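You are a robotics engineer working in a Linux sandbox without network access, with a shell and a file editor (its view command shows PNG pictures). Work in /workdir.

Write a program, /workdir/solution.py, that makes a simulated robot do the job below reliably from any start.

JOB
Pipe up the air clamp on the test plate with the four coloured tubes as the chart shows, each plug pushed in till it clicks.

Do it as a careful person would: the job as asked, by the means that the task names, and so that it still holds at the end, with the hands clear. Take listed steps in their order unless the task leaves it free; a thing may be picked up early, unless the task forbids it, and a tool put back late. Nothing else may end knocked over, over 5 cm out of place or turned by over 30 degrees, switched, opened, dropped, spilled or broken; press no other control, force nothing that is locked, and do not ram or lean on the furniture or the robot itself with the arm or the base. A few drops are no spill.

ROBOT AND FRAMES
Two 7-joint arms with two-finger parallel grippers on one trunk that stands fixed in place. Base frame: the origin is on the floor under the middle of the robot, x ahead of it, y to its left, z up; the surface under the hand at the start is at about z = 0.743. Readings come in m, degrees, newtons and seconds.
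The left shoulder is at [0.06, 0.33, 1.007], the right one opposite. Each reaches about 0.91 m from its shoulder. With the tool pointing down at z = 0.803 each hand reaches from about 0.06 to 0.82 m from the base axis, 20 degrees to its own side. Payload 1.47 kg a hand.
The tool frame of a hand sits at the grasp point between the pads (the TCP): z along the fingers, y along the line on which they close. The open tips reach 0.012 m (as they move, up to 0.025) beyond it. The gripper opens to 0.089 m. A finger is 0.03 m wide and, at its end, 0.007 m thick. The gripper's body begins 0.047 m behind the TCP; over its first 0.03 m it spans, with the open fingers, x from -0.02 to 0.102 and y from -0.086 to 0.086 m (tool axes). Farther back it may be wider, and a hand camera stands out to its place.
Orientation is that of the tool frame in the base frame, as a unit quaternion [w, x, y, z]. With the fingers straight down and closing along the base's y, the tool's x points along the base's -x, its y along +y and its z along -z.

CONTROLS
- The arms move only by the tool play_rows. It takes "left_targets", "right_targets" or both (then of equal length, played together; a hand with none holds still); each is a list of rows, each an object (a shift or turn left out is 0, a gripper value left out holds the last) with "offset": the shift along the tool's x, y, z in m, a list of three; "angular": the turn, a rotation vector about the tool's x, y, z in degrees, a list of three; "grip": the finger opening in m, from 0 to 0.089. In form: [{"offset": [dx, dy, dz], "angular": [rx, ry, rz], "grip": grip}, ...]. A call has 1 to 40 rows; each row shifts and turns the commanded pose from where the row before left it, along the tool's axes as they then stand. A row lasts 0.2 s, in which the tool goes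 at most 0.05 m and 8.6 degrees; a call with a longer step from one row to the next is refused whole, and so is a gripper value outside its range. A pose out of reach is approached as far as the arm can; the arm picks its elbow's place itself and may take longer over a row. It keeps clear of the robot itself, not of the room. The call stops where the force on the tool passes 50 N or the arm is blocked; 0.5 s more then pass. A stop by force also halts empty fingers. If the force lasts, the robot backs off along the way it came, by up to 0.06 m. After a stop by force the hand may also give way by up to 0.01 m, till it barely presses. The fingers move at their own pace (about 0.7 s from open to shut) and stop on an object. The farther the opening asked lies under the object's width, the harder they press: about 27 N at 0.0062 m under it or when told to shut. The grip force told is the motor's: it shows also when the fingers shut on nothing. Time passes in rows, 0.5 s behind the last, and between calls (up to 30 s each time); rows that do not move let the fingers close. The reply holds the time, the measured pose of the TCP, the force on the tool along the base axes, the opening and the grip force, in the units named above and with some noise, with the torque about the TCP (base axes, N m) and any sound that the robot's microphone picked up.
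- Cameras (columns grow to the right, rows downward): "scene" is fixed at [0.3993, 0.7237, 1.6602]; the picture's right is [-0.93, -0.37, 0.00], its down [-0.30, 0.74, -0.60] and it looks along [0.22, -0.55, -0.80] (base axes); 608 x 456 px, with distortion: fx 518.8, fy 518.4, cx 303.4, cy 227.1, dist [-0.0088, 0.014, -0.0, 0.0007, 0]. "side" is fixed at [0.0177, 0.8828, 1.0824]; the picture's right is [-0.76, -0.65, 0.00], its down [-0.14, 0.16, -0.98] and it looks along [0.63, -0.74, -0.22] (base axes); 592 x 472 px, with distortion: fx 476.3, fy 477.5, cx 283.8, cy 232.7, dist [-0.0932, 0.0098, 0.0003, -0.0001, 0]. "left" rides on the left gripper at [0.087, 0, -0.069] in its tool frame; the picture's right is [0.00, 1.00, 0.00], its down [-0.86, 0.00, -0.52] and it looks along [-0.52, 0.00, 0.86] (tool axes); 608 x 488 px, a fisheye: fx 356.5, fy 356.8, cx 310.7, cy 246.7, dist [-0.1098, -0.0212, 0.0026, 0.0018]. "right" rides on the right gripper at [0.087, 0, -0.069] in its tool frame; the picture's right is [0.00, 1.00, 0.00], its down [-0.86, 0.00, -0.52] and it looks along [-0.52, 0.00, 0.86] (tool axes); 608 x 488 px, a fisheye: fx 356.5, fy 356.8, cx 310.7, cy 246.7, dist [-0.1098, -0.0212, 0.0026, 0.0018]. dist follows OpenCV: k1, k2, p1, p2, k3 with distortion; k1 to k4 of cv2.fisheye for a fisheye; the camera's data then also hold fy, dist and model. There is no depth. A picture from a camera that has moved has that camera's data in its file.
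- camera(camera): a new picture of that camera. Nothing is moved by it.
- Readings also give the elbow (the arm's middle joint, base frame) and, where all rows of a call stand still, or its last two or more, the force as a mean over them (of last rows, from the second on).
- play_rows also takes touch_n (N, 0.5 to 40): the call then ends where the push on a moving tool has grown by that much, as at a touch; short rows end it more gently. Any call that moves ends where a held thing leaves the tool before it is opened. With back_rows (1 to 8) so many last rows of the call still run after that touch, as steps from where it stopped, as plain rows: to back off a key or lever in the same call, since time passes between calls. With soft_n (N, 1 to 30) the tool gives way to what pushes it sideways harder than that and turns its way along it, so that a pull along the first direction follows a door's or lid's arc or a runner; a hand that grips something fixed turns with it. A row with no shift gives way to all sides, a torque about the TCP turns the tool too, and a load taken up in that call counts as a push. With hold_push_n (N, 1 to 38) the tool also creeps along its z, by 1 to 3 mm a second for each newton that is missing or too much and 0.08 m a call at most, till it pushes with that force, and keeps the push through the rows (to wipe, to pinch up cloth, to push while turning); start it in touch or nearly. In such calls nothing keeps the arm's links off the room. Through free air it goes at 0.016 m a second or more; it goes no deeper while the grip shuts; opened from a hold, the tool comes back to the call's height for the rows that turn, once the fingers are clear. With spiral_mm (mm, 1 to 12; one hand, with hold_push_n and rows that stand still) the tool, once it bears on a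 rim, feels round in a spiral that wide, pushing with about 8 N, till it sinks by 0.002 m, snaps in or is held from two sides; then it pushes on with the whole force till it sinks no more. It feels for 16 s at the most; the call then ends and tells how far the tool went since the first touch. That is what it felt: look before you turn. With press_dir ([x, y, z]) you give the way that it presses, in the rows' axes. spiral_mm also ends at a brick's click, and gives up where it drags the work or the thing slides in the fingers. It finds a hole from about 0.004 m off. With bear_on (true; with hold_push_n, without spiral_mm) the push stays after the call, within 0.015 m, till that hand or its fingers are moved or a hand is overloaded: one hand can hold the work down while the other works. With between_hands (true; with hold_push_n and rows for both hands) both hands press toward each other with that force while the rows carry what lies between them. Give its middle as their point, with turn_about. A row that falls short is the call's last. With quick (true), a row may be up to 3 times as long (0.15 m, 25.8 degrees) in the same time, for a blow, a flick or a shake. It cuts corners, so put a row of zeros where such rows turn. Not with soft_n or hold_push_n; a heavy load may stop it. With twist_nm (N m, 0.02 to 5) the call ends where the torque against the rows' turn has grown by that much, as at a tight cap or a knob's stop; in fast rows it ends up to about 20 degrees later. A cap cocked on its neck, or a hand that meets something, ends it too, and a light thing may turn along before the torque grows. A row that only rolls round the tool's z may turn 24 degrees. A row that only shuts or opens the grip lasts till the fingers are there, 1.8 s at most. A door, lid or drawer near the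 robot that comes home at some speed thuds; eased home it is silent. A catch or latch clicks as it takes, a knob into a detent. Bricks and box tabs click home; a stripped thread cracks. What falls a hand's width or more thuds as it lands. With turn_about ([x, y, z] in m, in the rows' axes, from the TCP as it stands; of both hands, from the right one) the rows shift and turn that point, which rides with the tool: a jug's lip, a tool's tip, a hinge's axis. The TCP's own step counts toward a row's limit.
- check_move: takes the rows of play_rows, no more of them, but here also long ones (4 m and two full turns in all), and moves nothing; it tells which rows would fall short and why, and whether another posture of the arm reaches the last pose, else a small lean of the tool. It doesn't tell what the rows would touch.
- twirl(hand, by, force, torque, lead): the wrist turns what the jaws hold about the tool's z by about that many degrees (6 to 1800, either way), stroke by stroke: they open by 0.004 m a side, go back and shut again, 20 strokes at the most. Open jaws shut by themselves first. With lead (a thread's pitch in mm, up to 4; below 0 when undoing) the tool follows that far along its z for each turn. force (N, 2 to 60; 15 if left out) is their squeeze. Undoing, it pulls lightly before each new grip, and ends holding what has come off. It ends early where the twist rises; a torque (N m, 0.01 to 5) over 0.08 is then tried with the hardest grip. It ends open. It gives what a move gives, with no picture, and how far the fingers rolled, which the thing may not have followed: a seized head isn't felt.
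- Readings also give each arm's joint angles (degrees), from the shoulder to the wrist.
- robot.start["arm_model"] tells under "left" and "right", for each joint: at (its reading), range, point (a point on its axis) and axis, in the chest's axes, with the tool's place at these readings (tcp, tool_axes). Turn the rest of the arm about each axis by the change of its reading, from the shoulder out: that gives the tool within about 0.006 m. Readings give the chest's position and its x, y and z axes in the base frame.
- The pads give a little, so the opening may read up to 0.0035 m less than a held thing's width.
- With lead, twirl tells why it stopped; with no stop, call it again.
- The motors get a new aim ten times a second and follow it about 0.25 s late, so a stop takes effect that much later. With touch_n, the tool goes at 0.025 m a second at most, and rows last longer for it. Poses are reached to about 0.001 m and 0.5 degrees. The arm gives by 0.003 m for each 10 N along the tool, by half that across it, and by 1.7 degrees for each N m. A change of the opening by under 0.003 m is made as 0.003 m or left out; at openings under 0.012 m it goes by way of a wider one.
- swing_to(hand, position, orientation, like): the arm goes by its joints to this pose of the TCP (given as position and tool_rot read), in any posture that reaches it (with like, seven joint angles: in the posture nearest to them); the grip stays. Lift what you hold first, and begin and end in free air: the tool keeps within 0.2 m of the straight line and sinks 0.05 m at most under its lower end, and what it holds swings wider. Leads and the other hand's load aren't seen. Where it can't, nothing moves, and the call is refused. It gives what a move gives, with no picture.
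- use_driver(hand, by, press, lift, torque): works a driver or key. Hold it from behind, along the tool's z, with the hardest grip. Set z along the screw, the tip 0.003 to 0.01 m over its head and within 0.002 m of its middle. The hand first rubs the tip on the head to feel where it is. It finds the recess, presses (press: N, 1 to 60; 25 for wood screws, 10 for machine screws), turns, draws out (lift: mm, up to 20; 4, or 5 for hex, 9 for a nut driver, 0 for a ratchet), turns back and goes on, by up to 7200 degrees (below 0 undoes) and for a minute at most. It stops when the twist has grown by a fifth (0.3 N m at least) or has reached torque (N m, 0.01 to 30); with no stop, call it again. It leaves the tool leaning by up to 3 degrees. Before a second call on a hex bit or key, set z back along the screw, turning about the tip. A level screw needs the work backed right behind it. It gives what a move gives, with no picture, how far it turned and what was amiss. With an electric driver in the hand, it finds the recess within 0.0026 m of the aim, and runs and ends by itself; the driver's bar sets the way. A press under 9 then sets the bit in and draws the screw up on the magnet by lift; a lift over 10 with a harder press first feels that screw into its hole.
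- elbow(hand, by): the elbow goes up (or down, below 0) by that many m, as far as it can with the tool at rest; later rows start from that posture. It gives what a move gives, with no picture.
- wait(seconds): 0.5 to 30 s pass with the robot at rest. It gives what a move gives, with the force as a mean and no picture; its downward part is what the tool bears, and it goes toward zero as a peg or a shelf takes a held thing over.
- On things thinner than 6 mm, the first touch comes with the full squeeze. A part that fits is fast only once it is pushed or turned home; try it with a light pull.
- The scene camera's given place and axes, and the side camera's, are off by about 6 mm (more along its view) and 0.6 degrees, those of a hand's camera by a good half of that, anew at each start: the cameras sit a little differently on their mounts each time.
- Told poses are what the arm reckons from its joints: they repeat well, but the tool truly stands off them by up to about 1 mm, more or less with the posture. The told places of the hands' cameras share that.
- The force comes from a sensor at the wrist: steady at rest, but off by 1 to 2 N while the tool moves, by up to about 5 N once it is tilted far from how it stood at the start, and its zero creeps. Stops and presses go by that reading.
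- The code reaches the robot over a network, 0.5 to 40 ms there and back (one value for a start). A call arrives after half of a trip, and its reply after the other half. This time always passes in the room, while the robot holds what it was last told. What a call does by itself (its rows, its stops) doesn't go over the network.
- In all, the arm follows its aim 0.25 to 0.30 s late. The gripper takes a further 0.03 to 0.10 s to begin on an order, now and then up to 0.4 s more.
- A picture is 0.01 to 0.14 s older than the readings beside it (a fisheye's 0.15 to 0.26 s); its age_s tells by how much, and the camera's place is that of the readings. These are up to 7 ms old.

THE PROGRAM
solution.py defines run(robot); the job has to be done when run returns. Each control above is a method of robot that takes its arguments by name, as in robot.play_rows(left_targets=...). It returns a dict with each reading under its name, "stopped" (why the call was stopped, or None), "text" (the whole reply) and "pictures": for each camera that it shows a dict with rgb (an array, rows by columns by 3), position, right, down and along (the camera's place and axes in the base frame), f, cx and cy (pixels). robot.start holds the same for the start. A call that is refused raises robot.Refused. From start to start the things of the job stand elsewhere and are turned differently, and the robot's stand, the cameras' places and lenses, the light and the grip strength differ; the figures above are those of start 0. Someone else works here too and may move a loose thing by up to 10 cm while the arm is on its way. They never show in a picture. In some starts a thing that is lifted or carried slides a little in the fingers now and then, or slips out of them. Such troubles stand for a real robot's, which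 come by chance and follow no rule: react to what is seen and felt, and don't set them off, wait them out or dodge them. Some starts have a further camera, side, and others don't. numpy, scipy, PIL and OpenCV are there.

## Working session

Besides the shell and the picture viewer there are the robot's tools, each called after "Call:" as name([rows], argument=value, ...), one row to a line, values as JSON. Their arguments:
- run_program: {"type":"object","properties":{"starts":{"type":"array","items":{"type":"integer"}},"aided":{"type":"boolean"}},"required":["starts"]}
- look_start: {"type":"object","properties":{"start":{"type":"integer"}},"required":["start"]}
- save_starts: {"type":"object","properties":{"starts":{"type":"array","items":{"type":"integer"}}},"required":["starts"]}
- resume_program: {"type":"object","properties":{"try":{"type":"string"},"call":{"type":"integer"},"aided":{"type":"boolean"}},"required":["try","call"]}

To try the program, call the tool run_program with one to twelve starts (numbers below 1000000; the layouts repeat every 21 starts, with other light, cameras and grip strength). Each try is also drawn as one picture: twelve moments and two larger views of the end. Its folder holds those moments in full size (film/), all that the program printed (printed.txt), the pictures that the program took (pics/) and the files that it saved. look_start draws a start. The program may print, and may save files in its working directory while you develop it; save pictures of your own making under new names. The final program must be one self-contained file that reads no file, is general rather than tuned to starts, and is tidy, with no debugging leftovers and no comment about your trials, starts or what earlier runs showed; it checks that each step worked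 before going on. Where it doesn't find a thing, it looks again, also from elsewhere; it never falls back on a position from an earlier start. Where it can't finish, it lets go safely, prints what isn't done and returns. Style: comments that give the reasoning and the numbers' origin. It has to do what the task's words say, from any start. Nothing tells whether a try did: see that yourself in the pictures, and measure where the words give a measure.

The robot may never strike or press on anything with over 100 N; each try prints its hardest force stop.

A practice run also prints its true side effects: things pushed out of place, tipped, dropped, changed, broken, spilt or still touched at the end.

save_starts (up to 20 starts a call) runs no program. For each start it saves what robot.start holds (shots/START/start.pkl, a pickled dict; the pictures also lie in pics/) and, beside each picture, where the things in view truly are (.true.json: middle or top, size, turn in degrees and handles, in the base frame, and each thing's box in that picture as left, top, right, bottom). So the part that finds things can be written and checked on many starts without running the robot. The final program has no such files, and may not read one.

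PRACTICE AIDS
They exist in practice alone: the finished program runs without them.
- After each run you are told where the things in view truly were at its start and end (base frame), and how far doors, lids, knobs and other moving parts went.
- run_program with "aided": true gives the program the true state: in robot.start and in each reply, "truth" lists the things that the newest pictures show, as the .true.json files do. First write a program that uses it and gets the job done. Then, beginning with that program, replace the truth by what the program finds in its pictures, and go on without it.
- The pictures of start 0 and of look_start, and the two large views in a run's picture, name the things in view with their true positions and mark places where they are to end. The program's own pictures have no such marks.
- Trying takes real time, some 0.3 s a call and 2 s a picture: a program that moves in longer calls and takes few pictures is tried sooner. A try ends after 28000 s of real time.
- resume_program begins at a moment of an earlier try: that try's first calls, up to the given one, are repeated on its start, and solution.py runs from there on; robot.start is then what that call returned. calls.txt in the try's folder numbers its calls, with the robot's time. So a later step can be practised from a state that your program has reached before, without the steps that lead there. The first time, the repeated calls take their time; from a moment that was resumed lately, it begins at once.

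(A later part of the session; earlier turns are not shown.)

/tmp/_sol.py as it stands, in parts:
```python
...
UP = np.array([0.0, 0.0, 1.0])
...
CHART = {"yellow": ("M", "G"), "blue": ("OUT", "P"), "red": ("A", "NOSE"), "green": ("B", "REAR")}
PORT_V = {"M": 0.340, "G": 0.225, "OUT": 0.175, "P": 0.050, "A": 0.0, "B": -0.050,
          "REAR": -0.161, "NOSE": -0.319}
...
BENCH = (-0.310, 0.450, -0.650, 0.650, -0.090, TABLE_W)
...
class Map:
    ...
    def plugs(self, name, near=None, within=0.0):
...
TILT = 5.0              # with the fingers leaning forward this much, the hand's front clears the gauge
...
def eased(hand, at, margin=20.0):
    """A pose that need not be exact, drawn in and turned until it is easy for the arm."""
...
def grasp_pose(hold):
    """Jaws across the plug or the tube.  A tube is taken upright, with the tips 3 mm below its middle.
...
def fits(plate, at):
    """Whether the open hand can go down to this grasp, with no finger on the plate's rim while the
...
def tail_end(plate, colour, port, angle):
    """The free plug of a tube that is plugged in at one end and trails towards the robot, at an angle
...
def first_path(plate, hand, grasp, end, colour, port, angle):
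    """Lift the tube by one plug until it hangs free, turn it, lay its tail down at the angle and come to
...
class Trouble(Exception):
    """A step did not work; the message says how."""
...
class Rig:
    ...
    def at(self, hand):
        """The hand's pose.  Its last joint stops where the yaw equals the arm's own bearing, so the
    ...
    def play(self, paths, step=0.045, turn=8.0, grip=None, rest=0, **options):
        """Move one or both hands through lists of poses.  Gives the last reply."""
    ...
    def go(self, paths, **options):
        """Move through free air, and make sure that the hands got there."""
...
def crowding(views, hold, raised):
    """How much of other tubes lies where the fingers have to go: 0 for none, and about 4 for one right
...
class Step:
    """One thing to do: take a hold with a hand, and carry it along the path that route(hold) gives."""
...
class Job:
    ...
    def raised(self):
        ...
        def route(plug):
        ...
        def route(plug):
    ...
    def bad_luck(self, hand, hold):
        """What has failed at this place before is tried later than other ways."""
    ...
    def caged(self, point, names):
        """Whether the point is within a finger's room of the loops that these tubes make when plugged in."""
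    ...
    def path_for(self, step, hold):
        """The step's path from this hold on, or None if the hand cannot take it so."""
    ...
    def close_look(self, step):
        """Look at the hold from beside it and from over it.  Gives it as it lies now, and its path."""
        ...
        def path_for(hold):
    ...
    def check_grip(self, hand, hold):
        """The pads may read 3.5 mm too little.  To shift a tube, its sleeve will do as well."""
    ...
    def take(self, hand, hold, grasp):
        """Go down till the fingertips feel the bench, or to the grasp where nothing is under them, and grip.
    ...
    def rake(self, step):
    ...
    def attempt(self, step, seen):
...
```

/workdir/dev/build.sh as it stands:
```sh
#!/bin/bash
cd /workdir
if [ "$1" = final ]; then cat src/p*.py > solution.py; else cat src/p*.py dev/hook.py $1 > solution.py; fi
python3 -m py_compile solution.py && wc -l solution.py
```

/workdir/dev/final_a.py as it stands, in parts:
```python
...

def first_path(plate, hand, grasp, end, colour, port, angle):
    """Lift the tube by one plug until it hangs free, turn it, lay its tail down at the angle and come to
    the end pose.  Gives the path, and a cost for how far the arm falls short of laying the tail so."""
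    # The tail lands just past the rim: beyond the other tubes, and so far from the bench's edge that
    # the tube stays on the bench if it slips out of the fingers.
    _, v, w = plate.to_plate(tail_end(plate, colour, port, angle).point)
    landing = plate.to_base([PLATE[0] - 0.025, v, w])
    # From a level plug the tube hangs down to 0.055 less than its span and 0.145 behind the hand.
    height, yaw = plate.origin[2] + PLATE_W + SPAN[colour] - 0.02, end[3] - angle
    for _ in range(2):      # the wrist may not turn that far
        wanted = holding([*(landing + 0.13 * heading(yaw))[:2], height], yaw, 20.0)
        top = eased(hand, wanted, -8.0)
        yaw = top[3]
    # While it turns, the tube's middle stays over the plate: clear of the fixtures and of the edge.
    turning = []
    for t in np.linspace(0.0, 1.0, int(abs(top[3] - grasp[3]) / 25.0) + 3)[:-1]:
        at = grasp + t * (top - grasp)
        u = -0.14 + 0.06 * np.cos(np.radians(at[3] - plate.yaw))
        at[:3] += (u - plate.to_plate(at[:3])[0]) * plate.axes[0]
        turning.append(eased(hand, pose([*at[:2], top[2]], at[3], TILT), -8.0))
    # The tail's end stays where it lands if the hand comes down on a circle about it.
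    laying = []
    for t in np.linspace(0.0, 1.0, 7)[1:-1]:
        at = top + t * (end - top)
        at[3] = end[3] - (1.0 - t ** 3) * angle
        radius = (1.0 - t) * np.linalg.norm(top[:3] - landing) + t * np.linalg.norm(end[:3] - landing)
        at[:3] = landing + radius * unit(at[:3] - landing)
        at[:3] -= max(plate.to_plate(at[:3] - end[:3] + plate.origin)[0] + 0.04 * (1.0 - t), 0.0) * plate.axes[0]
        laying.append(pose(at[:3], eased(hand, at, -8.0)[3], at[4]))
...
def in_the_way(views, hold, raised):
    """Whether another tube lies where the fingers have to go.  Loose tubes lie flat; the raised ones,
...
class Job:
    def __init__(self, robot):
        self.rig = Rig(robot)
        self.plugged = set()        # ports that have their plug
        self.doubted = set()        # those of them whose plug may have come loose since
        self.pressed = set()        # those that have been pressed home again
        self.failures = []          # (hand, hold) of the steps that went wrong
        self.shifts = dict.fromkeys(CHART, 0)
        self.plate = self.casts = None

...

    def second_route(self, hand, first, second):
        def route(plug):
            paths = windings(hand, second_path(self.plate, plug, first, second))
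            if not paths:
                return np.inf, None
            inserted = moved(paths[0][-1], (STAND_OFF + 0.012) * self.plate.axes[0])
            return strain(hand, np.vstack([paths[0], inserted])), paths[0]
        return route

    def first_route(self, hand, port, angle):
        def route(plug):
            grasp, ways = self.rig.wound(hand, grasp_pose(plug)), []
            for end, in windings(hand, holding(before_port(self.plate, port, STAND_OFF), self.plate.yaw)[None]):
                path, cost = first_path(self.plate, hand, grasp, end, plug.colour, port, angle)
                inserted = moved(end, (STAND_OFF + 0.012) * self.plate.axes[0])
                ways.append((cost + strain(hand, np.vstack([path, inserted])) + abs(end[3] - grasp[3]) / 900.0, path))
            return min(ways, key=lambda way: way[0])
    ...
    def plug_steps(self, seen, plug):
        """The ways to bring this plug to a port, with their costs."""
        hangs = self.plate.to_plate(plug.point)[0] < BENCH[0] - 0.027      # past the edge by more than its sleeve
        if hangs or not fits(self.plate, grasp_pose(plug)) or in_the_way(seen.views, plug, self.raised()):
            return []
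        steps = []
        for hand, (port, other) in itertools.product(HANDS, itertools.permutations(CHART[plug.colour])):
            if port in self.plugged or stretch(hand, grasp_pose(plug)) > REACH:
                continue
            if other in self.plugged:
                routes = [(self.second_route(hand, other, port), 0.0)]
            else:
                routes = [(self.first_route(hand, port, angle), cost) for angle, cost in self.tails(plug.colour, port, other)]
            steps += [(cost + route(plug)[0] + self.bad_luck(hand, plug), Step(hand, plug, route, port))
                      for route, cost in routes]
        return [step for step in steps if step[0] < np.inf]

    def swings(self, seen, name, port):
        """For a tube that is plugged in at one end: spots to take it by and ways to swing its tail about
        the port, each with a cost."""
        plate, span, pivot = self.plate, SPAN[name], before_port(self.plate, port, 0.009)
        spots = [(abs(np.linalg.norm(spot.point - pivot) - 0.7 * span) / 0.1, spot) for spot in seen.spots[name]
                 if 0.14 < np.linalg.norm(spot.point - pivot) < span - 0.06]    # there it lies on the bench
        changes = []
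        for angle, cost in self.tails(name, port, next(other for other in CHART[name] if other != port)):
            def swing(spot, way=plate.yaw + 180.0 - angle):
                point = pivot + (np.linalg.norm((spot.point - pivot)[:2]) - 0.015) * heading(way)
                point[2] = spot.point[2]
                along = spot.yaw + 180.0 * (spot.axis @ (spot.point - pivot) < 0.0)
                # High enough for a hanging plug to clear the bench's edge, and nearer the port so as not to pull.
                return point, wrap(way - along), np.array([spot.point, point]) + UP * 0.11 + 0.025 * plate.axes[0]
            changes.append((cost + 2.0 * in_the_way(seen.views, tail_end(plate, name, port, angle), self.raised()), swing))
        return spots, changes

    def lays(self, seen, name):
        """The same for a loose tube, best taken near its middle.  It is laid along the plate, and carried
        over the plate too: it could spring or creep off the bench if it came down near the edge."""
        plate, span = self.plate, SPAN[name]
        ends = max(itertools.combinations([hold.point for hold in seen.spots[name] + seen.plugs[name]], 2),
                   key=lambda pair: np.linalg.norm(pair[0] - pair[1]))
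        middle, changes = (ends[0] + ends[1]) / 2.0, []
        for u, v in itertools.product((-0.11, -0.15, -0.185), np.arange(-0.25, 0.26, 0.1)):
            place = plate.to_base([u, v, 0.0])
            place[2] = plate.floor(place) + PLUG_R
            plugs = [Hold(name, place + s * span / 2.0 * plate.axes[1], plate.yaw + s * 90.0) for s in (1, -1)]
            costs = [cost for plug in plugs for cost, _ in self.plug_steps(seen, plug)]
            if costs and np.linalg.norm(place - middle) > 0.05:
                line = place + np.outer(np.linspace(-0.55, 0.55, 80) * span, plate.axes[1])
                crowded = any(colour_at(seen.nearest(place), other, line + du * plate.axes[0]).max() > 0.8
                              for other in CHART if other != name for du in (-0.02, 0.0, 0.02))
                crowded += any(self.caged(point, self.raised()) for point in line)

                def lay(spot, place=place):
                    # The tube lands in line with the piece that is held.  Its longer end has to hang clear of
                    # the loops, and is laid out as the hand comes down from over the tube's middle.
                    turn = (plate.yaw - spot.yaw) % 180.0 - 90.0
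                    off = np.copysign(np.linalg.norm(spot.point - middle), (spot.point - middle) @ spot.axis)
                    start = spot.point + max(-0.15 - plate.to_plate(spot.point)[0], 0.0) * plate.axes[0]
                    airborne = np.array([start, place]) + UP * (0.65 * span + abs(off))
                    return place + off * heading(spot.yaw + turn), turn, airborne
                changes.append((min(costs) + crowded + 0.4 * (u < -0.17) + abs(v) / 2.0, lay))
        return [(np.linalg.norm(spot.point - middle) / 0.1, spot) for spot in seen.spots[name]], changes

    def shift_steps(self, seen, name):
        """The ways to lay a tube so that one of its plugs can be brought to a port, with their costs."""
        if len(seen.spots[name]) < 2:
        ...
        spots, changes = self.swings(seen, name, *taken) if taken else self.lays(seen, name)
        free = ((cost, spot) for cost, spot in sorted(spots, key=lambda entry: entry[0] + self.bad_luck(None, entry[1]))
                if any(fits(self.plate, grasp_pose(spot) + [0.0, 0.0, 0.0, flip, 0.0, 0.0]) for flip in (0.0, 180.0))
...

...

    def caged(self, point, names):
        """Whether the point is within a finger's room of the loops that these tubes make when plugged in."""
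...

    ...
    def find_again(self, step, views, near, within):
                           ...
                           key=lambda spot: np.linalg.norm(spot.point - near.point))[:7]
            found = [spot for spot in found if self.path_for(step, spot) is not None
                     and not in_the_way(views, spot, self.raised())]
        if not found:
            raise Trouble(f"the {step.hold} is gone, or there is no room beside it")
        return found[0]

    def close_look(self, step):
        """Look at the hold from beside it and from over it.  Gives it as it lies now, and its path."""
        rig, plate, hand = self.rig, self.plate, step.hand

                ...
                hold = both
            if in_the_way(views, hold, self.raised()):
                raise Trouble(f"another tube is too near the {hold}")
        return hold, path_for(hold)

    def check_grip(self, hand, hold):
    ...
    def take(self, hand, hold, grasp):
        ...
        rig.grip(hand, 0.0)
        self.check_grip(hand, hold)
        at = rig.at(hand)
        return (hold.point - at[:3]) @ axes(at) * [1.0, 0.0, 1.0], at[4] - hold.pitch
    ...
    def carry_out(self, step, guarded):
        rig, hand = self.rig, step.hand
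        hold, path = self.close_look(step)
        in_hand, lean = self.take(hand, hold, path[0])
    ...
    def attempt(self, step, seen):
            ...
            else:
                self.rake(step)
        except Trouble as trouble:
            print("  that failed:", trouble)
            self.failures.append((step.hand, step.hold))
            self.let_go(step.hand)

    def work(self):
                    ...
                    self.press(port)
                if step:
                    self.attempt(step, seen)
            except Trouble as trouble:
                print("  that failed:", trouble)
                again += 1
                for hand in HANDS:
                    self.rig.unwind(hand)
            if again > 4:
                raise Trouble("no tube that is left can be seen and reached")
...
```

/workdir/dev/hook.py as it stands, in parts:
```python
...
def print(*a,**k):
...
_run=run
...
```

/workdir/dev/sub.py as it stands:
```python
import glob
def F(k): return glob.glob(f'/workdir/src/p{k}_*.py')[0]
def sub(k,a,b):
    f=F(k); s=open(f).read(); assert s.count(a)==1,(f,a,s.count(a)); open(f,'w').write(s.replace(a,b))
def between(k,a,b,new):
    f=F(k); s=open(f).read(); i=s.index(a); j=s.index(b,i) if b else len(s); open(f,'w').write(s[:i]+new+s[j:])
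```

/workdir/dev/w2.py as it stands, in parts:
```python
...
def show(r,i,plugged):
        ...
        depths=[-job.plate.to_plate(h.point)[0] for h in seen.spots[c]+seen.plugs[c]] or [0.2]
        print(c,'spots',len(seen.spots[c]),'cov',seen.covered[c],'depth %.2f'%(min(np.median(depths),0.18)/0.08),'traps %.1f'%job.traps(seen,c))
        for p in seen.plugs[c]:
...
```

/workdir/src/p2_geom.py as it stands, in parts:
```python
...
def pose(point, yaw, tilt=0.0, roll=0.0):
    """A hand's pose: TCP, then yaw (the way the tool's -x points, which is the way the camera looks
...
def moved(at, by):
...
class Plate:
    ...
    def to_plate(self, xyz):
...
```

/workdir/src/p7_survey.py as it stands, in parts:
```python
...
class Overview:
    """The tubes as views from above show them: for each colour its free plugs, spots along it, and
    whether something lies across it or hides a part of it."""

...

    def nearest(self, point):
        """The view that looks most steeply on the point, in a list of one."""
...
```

View /workdir/view/z.png

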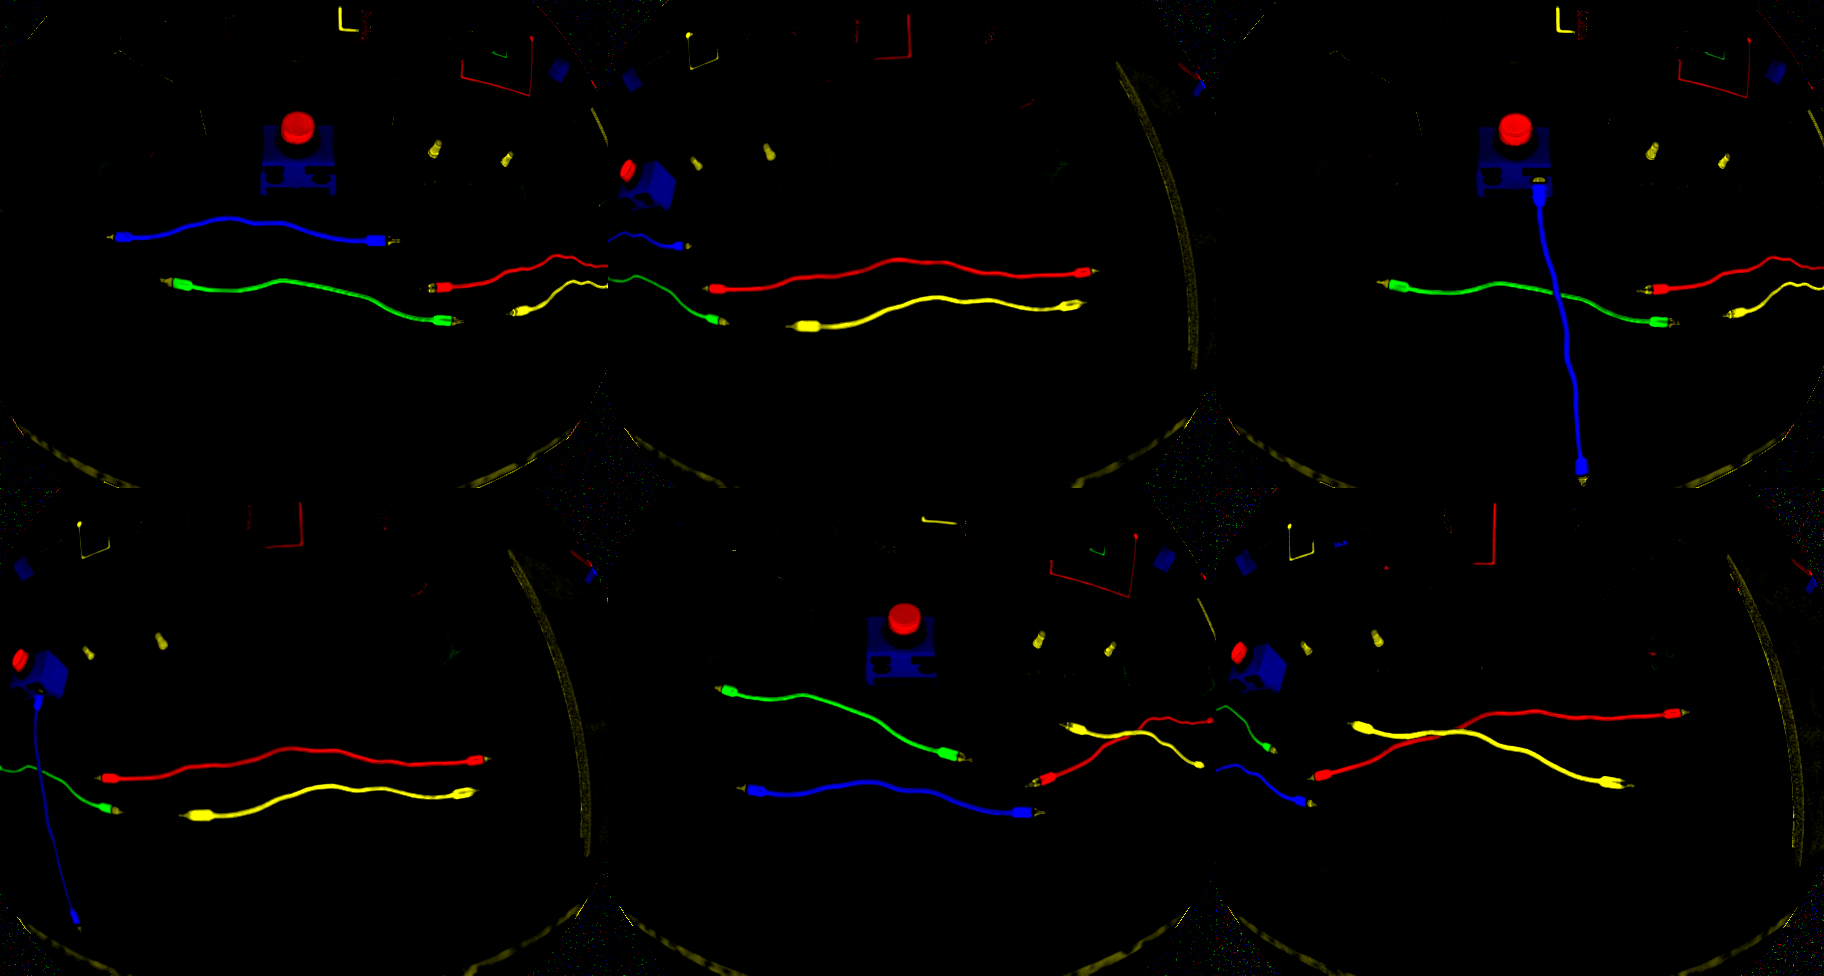

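```bash
cd /workdir/dev; cat > ed29.py <<'EOF'
from sub import *
sub(5,'''def first_path(plate, hand, grasp, end, colour, port, angle):''','''def first_path(plate, hand, grasp, end, colour, port, angle, among_loops):''')
sub(5,'''    # While it turns, the tube's middle stays over the plate: clear of the fixtures and of the edge.
    turning = []
''','''    # While it turns, the tube's middle stays over the plate: clear of the fixtures and of the edge.
    # Its end has to pass over any loops, which stand up to 0.05 high.
    turning, high = [], moved(top, UP * 0.05 * among_loops)
''')
sub(5,'''pose([*at[:2], top[2]], at[3], TILT), -8.0))
''','''pose([*at[:2], high[2]], at[3], TILT), -8.0))
    turning.append(eased(hand, high, -8.0))
''')
sub(7,'''    """The tubes as views from above show them: for each colour its free plugs, spots along it, and
    whether something lies across it or hides a part of it."""''','''    """The tubes as views from above show them: for each colour its free plugs, spots along it, and
    whether something lies across it or hides a part of it."""''')
sub(7,'''    def nearest(self, point):''','''    def ends(self, name):
        """The two holds on a tube that lie farthest apart."""
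        return max(itertools.combinations(self.spots[name] + self.plugs[name], 2), default=(),
                   key=lambda pair: np.linalg.norm(pair[0].point - pair[1].point))

    def nearest(self, point):''')
sub(8,'''        self.shifts = dict.fromkeys(CHART, 0)
''','''        self.shifts = dict.fromkeys(CHART, 0)       # how often each tube has been shifted
        self.balks = dict.fromkeys(CHART, 0)        # and how often in a row it could not be taken
''')
sub(8,'''    def second_route(self, hand, first, second):''','''    def squeeze(self, views, hold):
        """A cost for other tubes under the fingers.  At first none are put up with.  But they yield to a
        gentle hand, so from the second time in a row that a tube could not be taken, more and more are."""
        cost = crowding(views, hold, self.raised())
        return cost if cost <= 0.5 * max(self.balks[hold.colour] - 1, 0) ** 2 else np.inf

    def second_route(self, hand, first, second):''')
sub(8,"first_path(self.plate, hand, grasp, end, plug.colour, port, angle)","first_path(self.plate, hand, grasp, end, plug.colour, port, angle, bool(self.plugged))")
sub(8,'''        if hangs or not fits(self.plate, grasp_pose(plug)) or in_the_way(seen.views, plug, self.raised()):
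            return []
''','''        squeeze = self.squeeze(seen.views, plug)
        if hangs or squeeze == np.inf or not fits(self.plate, grasp_pose(plug)):
            return []
''')
sub(8,"(cost + route(plug)[0] + self.bad_luck(hand, plug), Step(hand, plug, route, port))","(cost + squeeze + route(plug)[0] + self.bad_luck(hand, plug), Step(hand, plug, route, port))")
sub(8,'''            changes.append((cost + 2.0 * in_the_way(seen.views, tail_end(plate, name, port, angle), self.raised()), swing))
''','''            cost += 2.0 * (crowding(seen.views, tail_end(plate, name, port, angle), self.raised()) > 0.0)
            changes.append((cost, swing))
''')
sub(8,'''        ends = max(itertools.combinations([hold.point for hold in seen.spots[name] + seen.plugs[name]], 2),
                   key=lambda pair: np.linalg.norm(pair[0] - pair[1]))
        middle, changes = (ends[0] + ends[1]) / 2.0, []
''','''        middle, changes = np.mean([end.point for end in seen.ends(name)], 0), []
''')
sub(8,"crowded += any(self.caged(point, self.raised()) for point in line)","crowded += self.caged(line, self.raised()).any()")
between(8,"        free = ((cost, spot) for cost, spot in sorted(spots","        steps = []\n        for (spot_cost",'''        spots = [(cost + self.squeeze(seen.views, spot), spot) for cost, spot in spots]
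        free = ((cost, spot) for cost, spot in sorted(spots, key=lambda entry: entry[0] + self.bad_luck(None, entry[1]))
                if cost < np.inf
                and any(fits(self.plate, grasp_pose(spot) + [0.0, 0.0, 0.0, flip, 0.0, 0.0]) for flip in (0.0, 180.0)))
''')
between(8,"    def caged(self","        steps = []\n        for name in sorted(seen.plugs",'''    def caged(self, points, names):
        """Which points are within a finger's room of the loops that these tubes make when plugged in."""
        u, v, _ = self.plate.to_plate(np.reshape(points, (-1, 3))).T
        ends = [sorted(PORT_V[port] for port in CHART[name]) for name in names]
        return (u > -0.18) & np.any([(low - 0.03 < v) & (v < high + 0.03) for low, high in ends], 0)

    def traps(self, seen):
        """For each loose tube, what it costs to do it next and the others in their best order.  Each costs
        by how much of it lies under loops when its turn comes, and more if that leaves no end in the open."""
        loose = [name for name in seen.plugs if name not in self.raised()]
        spots = {name: [spot.point for spot in seen.spots[name]] for name in loose}
        ends = {name: [end.point for end in seen.ends(name) if fits(self.plate, grasp_pose(end))] for name in loose}

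        def burden(name, loops):
            covered = self.caged(spots[name], loops)
            return 2.0 * covered.mean() + 3.0 * self.caged(ends[name], loops).all() if covered.any() else 0.0

        costs = {order: sum(burden(name, [*self.raised(), *order[:k]]) for k, name in enumerate(order))
                 for order in itertools.permutations(loose)}
        return {name: min(costs[order] for order in costs if order[0] == name) - min(costs.values()) for name in loose}

    def choose(self, seen):
        """The cheapest step.  A loose tube that hangs over the bench's edge is saved before it creeps off,
        and a begun tube is finished.  Then come those near the ports and others that finished loops
        would cage in, and of two loose ones the one on top.  A tube is only shifted where its plugs
        are hard to use as it lies."""
        traps = self.traps(seen)

        def delay(name):
            points = [hold.point for hold in seen.spots[name] + seen.plugs[name]]
            depths = [-self.plate.to_plate(point)[0] for point in points] or [0.2]
            if name in self.raised():
                return -3.0
            if max(depths) > -BENCH[0]:
                return -8.0
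            beneath = seen.covered[name] and not self.caged(points, self.raised()).any()
            return min(np.median(depths), 0.18) / 0.08 + 1.5 * beneath + traps[name]

''')
sub(8,'''            found = [spot for spot in found if self.path_for(step, spot) is not None
                     and not in_the_way(views, spot, self.raised())]
        if not found:
            raise Trouble(f"the {step.hold} is gone, or there is no room beside it")
''','''            found = sorted((spot for spot in found if self.path_for(step, spot) is not None),
                           key=lambda spot: crowding(views, spot, self.raised()))
        if not found:
            raise Trouble(f"the {step.hold} is gone or out of reach")
''')
sub(8,'''Gives it as it lies now, and its path."""''','''Gives it as it lies now, its path, and
        whether other tubes crowd it."""''')
sub(8,'''            if in_the_way(views, hold, self.raised()):
                raise Trouble(f"another tube is too near the {hold}")
        return hold, path_for(hold)
''','''        squeeze = self.squeeze(views, hold)
        if squeeze == np.inf:
            raise Trouble(f"another tube is too near the {hold}")
        return hold, path_for(hold), squeeze > 0.0
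''')
between(8,"        hold, path = self.close_look(step)","        self.check_grip(hand, hold)\n        if not step.port",'''        hold, path, crowded = self.close_look(step)
        in_hand, lean = self.take(hand, hold, path[0])
        # A tube that runs under another or between the fixtures could snag as it is lifted, and a crowded
        # grasp may have caught a second tube.  A plug pulls out at 10 N or more.
        rig.go({hand: path[1:2]}, step=0.015)
        last = len(path) - 1 if crowded else 2 if guarded else 1
        if last > 1 and rig.play({hand: path[2:last + 1]}, touch_n=8.0)["stopped"]:
            nearest = np.linalg.norm(path[2:last + 1, :3] - rig.at(hand)[:3], axis=1).argmin()
            rig.play({hand: path[nearest + 1:0:-1]}, step=0.03)
            raise Trouble(f"the {hold.colour} tube caught on something or slipped")
        rig.go({hand: path[last:]}, step=0.03, turn=7.0, rest=2)
''')
sub(8,'''                self.rake(step)
        except Trouble as trouble:
            print("  that failed:", trouble)
''','''                self.rake(step)
            self.balks[name] = 0
        except Trouble as trouble:
            print("  that failed:", trouble)
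            self.balks[name] += 1
''')
sub(8,'''                if step:
                    self.attempt(step, seen)
''','''                if step:
                    self.attempt(step, seen)
                elif again:
                    self.balks = {name: count + 1 for name, count in self.balks.items()}
''')
sub(8,"if again > 4:","if again > 6:")
EOF
python3 ed29.py; sed -i 's/S.in_the_way(\([^,]*\),\([^,]*\),job.raised())/round(S.crowding(\1,\2,job.raised()),1)/; s/job.traps(seen,c)/job.traps(seen).get(c,0)/' w2.py; time python3 w2.py 027_start221:10: 027_start221:28:OUT,P 027_start221:52:OUT,P,M,G,A,NOSE 027_start228:10: 027_start228:40:G,M,A,NOSE 027_start228:50:G,M,A,NOSE,P,OUT 027_start251:27:OUT,P,B 027_start251:63:OUT,P,B,M,G,A,NOSE
```

```text
== 027_start221 10 []
yellow spots 17 cov False depth 1.79 traps 1.1
   [-0.154 -0.082] 91 fits True inway 0.0 [(0.7, 'l', 'G'), (0.7, 'l', 'G')]
   [-0.144 -0.394] 273 fits True inway 0.0 []
   shift [(1.0, 'r'), (1.0, 'r')]
blue spots 18 cov False depth 0.61 traps 1.1
   [-0.057  0.104] 270 fits True inway 0.0 [(0.1, 'r', 'OUT'), (0.2, 'r', 'P')]
   [-0.052  0.425] 88 fits True inway 0.0 [(0.1, 'l', 'OUT'), (0.3, 'l', 'P')]
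   shift [(2.1, 'l'), (2.1, 'l')]
red spots 24 cov False depth 1.28 traps 0.0
   [-0.115  0.043] 90 fits True inway 0.0 [(0.8, 'r', 'NOSE'), (1.9, 'l', 'A')]
   [-0.105 -0.419] 272 fits True inway 0.0 [(0.5, 'r', 'NOSE'), (1.8, 'r', 'A')]
   shift [(1.3, 'r'), (1.3, 'r')]
green spots 18 cov False depth 1.40 traps 0.0
   [-0.108  0.336] 81 fits True inway 0.0 [(0.4, 'l', 'B'), (0.5, 'l', 'B')]
   [-0.153  0.029] 263 fits True inway 0.0 [(0.1, 'r', 'REAR'), (0.4, 'r', 'B')]
   shift [(0.8, 'l'), (0.8, 'l')]
-> ('right', green plug at [ 0.455 -0.021  0.753], 'REAR')
== 027_start221 28 ['OUT', 'P']
yellow spots 17 cov False depth 1.78 traps 2.6
   [-0.154 -0.081] 91 fits True inway 0.0 [(0.6, 'l', 'G'), (0.6, 'l', 'G')]
   [-0.143 -0.393] 273 fits True inway 0.0 []
   shift [(1.3, 'r'), (1.3, 'r')]
red spots 25 cov False depth 1.29 traps 0.1
   [-0.115  0.044] 91 fits False inway 0.0 []
   [-0.105 -0.418] 273 fits True inway 0.0 [(0.6, 'r', 'NOSE'), (2.0, 'r', 'A')]
   shift [(1.4, 'r'), (1.4, 'r')]
green spots 13 cov True depth 1.40 traps 0.0
   [-0.109  0.337] 81 fits True inway 0.0 [(0.5, 'l', 'B'), (0.5, 'l', 'B')]
   [-0.153  0.029] 263 fits True inway 0.0 [(0.1, 'r', 'REAR'), (0.4, 'r', 'B')]
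   shift [(1.0, 'l'), (1.0, 'l')]
-> ('right', green plug at [ 0.455 -0.021  0.753], 'REAR')
== 027_start221 52 ['OUT', 'P', 'M', 'G', 'A', 'NOSE']
green spots 12 cov True depth 1.42 traps 0.0
   [-0.153  0.029] 263 fits True inway 0.0 [(0.1, 'r', 'REAR'), (0.4, 'r', 'B')]
   shift [(1.9, 'l'), (1.9, 'l')]
-> ('right', green plug at [ 0.456 -0.021  0.753], 'REAR')
== 027_start228 10 []
yellow spots 18 cov False depth 1.08 traps 0.3
   [-0.157 -0.33 ] 254 fits True inway 0.0 []
   [-0.063 -0.031] 72 fits False inway 0.0 []
   shift [(1.6, 'r'), (1.6, 'r')]
blue spots 17 cov False depth 1.68 traps 0.0
   [-0.147  0.344] 92 fits True inway 0.0 [(0.4, 'l', 'P'), (0.5, 'l', 'P')]
   [-0.135  0.023] 274 fits True inway 0.0 [(0.6, 'l', 'P'), (0.8, 'l', 'P')]
   shift [(0.7, 'l'), (0.7, 'l')]
red spots 25 cov True depth 0.35 traps 0.1
   [-0.028  0.074] 87 fits False inway 0.0 []
   [-0.054 -0.387] 268 fits False inway 0.0 []
   shift []
green spots 16 cov False depth 0.95 traps 0.0
   [-0.101  0.394] 94 fits True inway 0.0 [(0.6, 'l', 'B'), (0.6, 'l', 'B')]
   [-0.075  0.085] 276 fits True inway 0.0 [(0.8, 'l', 'B'), (0.8, 'l', 'B')]
   shift [(1.2, 'l'), (1.3, 'l')]
-> ('left', green plug at [0.604 0.444 0.753], 'B')
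== 027_start228 40 ['G', 'M', 'A', 'NOSE']
blue spots 18 cov False depth 1.75 traps 0.7
   [-0.145  0.345] 91 fits True inway 0.0 [(0.4, 'l', 'P'), (0.6, 'l', 'P')]
   [-0.143  0.022] 274 fits True inway 0.0 [(0.7, 'l', 'P'), (0.8, 'l', 'P')]
   shift [(1.5, 'l'), (1.5, 'l')]
green spots 18 cov True depth 1.17 traps 0.0
   [-0.13   0.093] 257 fits True inway 0.7 []
   [-0.097  0.397] 91 fits True inway 0.0 [(0.6, 'l', 'B'), (0.6, 'l', 'B')]
   shift [(1.4, 'l'), (1.4, 'l')]
-> ('left', green plug at [0.609 0.447 0.753], 'B')
== 027_start228 50 ['G', 'M', 'A', 'NOSE', 'P', 'OUT']
green spots 12 cov True depth 1.25 traps 0.0
   [-0.134  0.058] 264 fits True inway 1.2 []
   shift [(1.7, 'l'), (1.7, 'l')]
-> ('left', green tube at [0.608 0.324 0.749], None)
== 027_start251 27 ['OUT', 'P', 'B']
yellow spots 18 cov False depth 1.36 traps 0.0
   [-0.166 -0.028] 101 fits True inway 0.0 []
   [-0.074 -0.329] 292 fits True inway 0.0 []
   shift [(1.4, 'r'), (1.5, 'r')]
red spots 23 cov True depth 1.53 traps 3.8
   [-0.135  0.07 ] 84 fits True inway 5.2 []
   [-0.091 -0.391] 291 fits True inway 0.0 [(1.8, 'r', 'NOSE'), (2.1, 'r', 'A')]
   shift [(2.8, 'r'), (3.2, 'r')]
green spots 16 cov False depth 1.46 traps 0.0
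   [-0.102  0.145] 38 fits True inway 1.1 []
   shift []
-> ('right', yellow tube at [ 0.589 -0.283  0.751], None)
== 027_start251 63 ['OUT', 'P', 'B', 'M', 'G', 'A', 'NOSE']
green spots 15 cov True depth 1.43 traps 0.0
   [-0.099  0.154] 42 fits True inway 0.7 []
   shift [(0.7, 'r'), (0.9, 'r')]
-> ('right', green tube at [ 0.566 -0.083  0.751], None)
real	1m19.034s
user	1m18.133s
sys	0m0.321s
```

```bash
cd /workdir/dev; cat > e14.py <<'EOF'


# ---- worst-order stress test
_traps=Job.traps
Job.traps=lambda self,seen:{n:-2.0*c for n,c in _traps(self,seen).items()}
_fp=first_path
def first_path(plate,hand,grasp,end,colour,port,angle,among): return _fp(plate,hand,grasp,end,colour,port,angle,False)
_carry=Job.carry_out
_cl=Job.close_look
def _cl2(self,step):
    r=_cl(self,step)
    if r[2]: print('CROWDED',self.balks)
    return r
Job.close_look=_cl2
def run(robot):
    import traceback,builtins
    try: _run(robot)
    except Exception:
        print(traceback.format_exc())
    L=open('dbg.txt').readlines()
    builtins.print(sum('that failed' in l for l in L),'failed steps;',sum(l.startswith('CROWDED') for l in L),'crowded;',''.join(l for l in L if l.startswith(('done','not done','stopped','Trace','pressing')))[-600:])
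EOF
./build.sh dev/e14.py
```

```text
1603 solution.py
```

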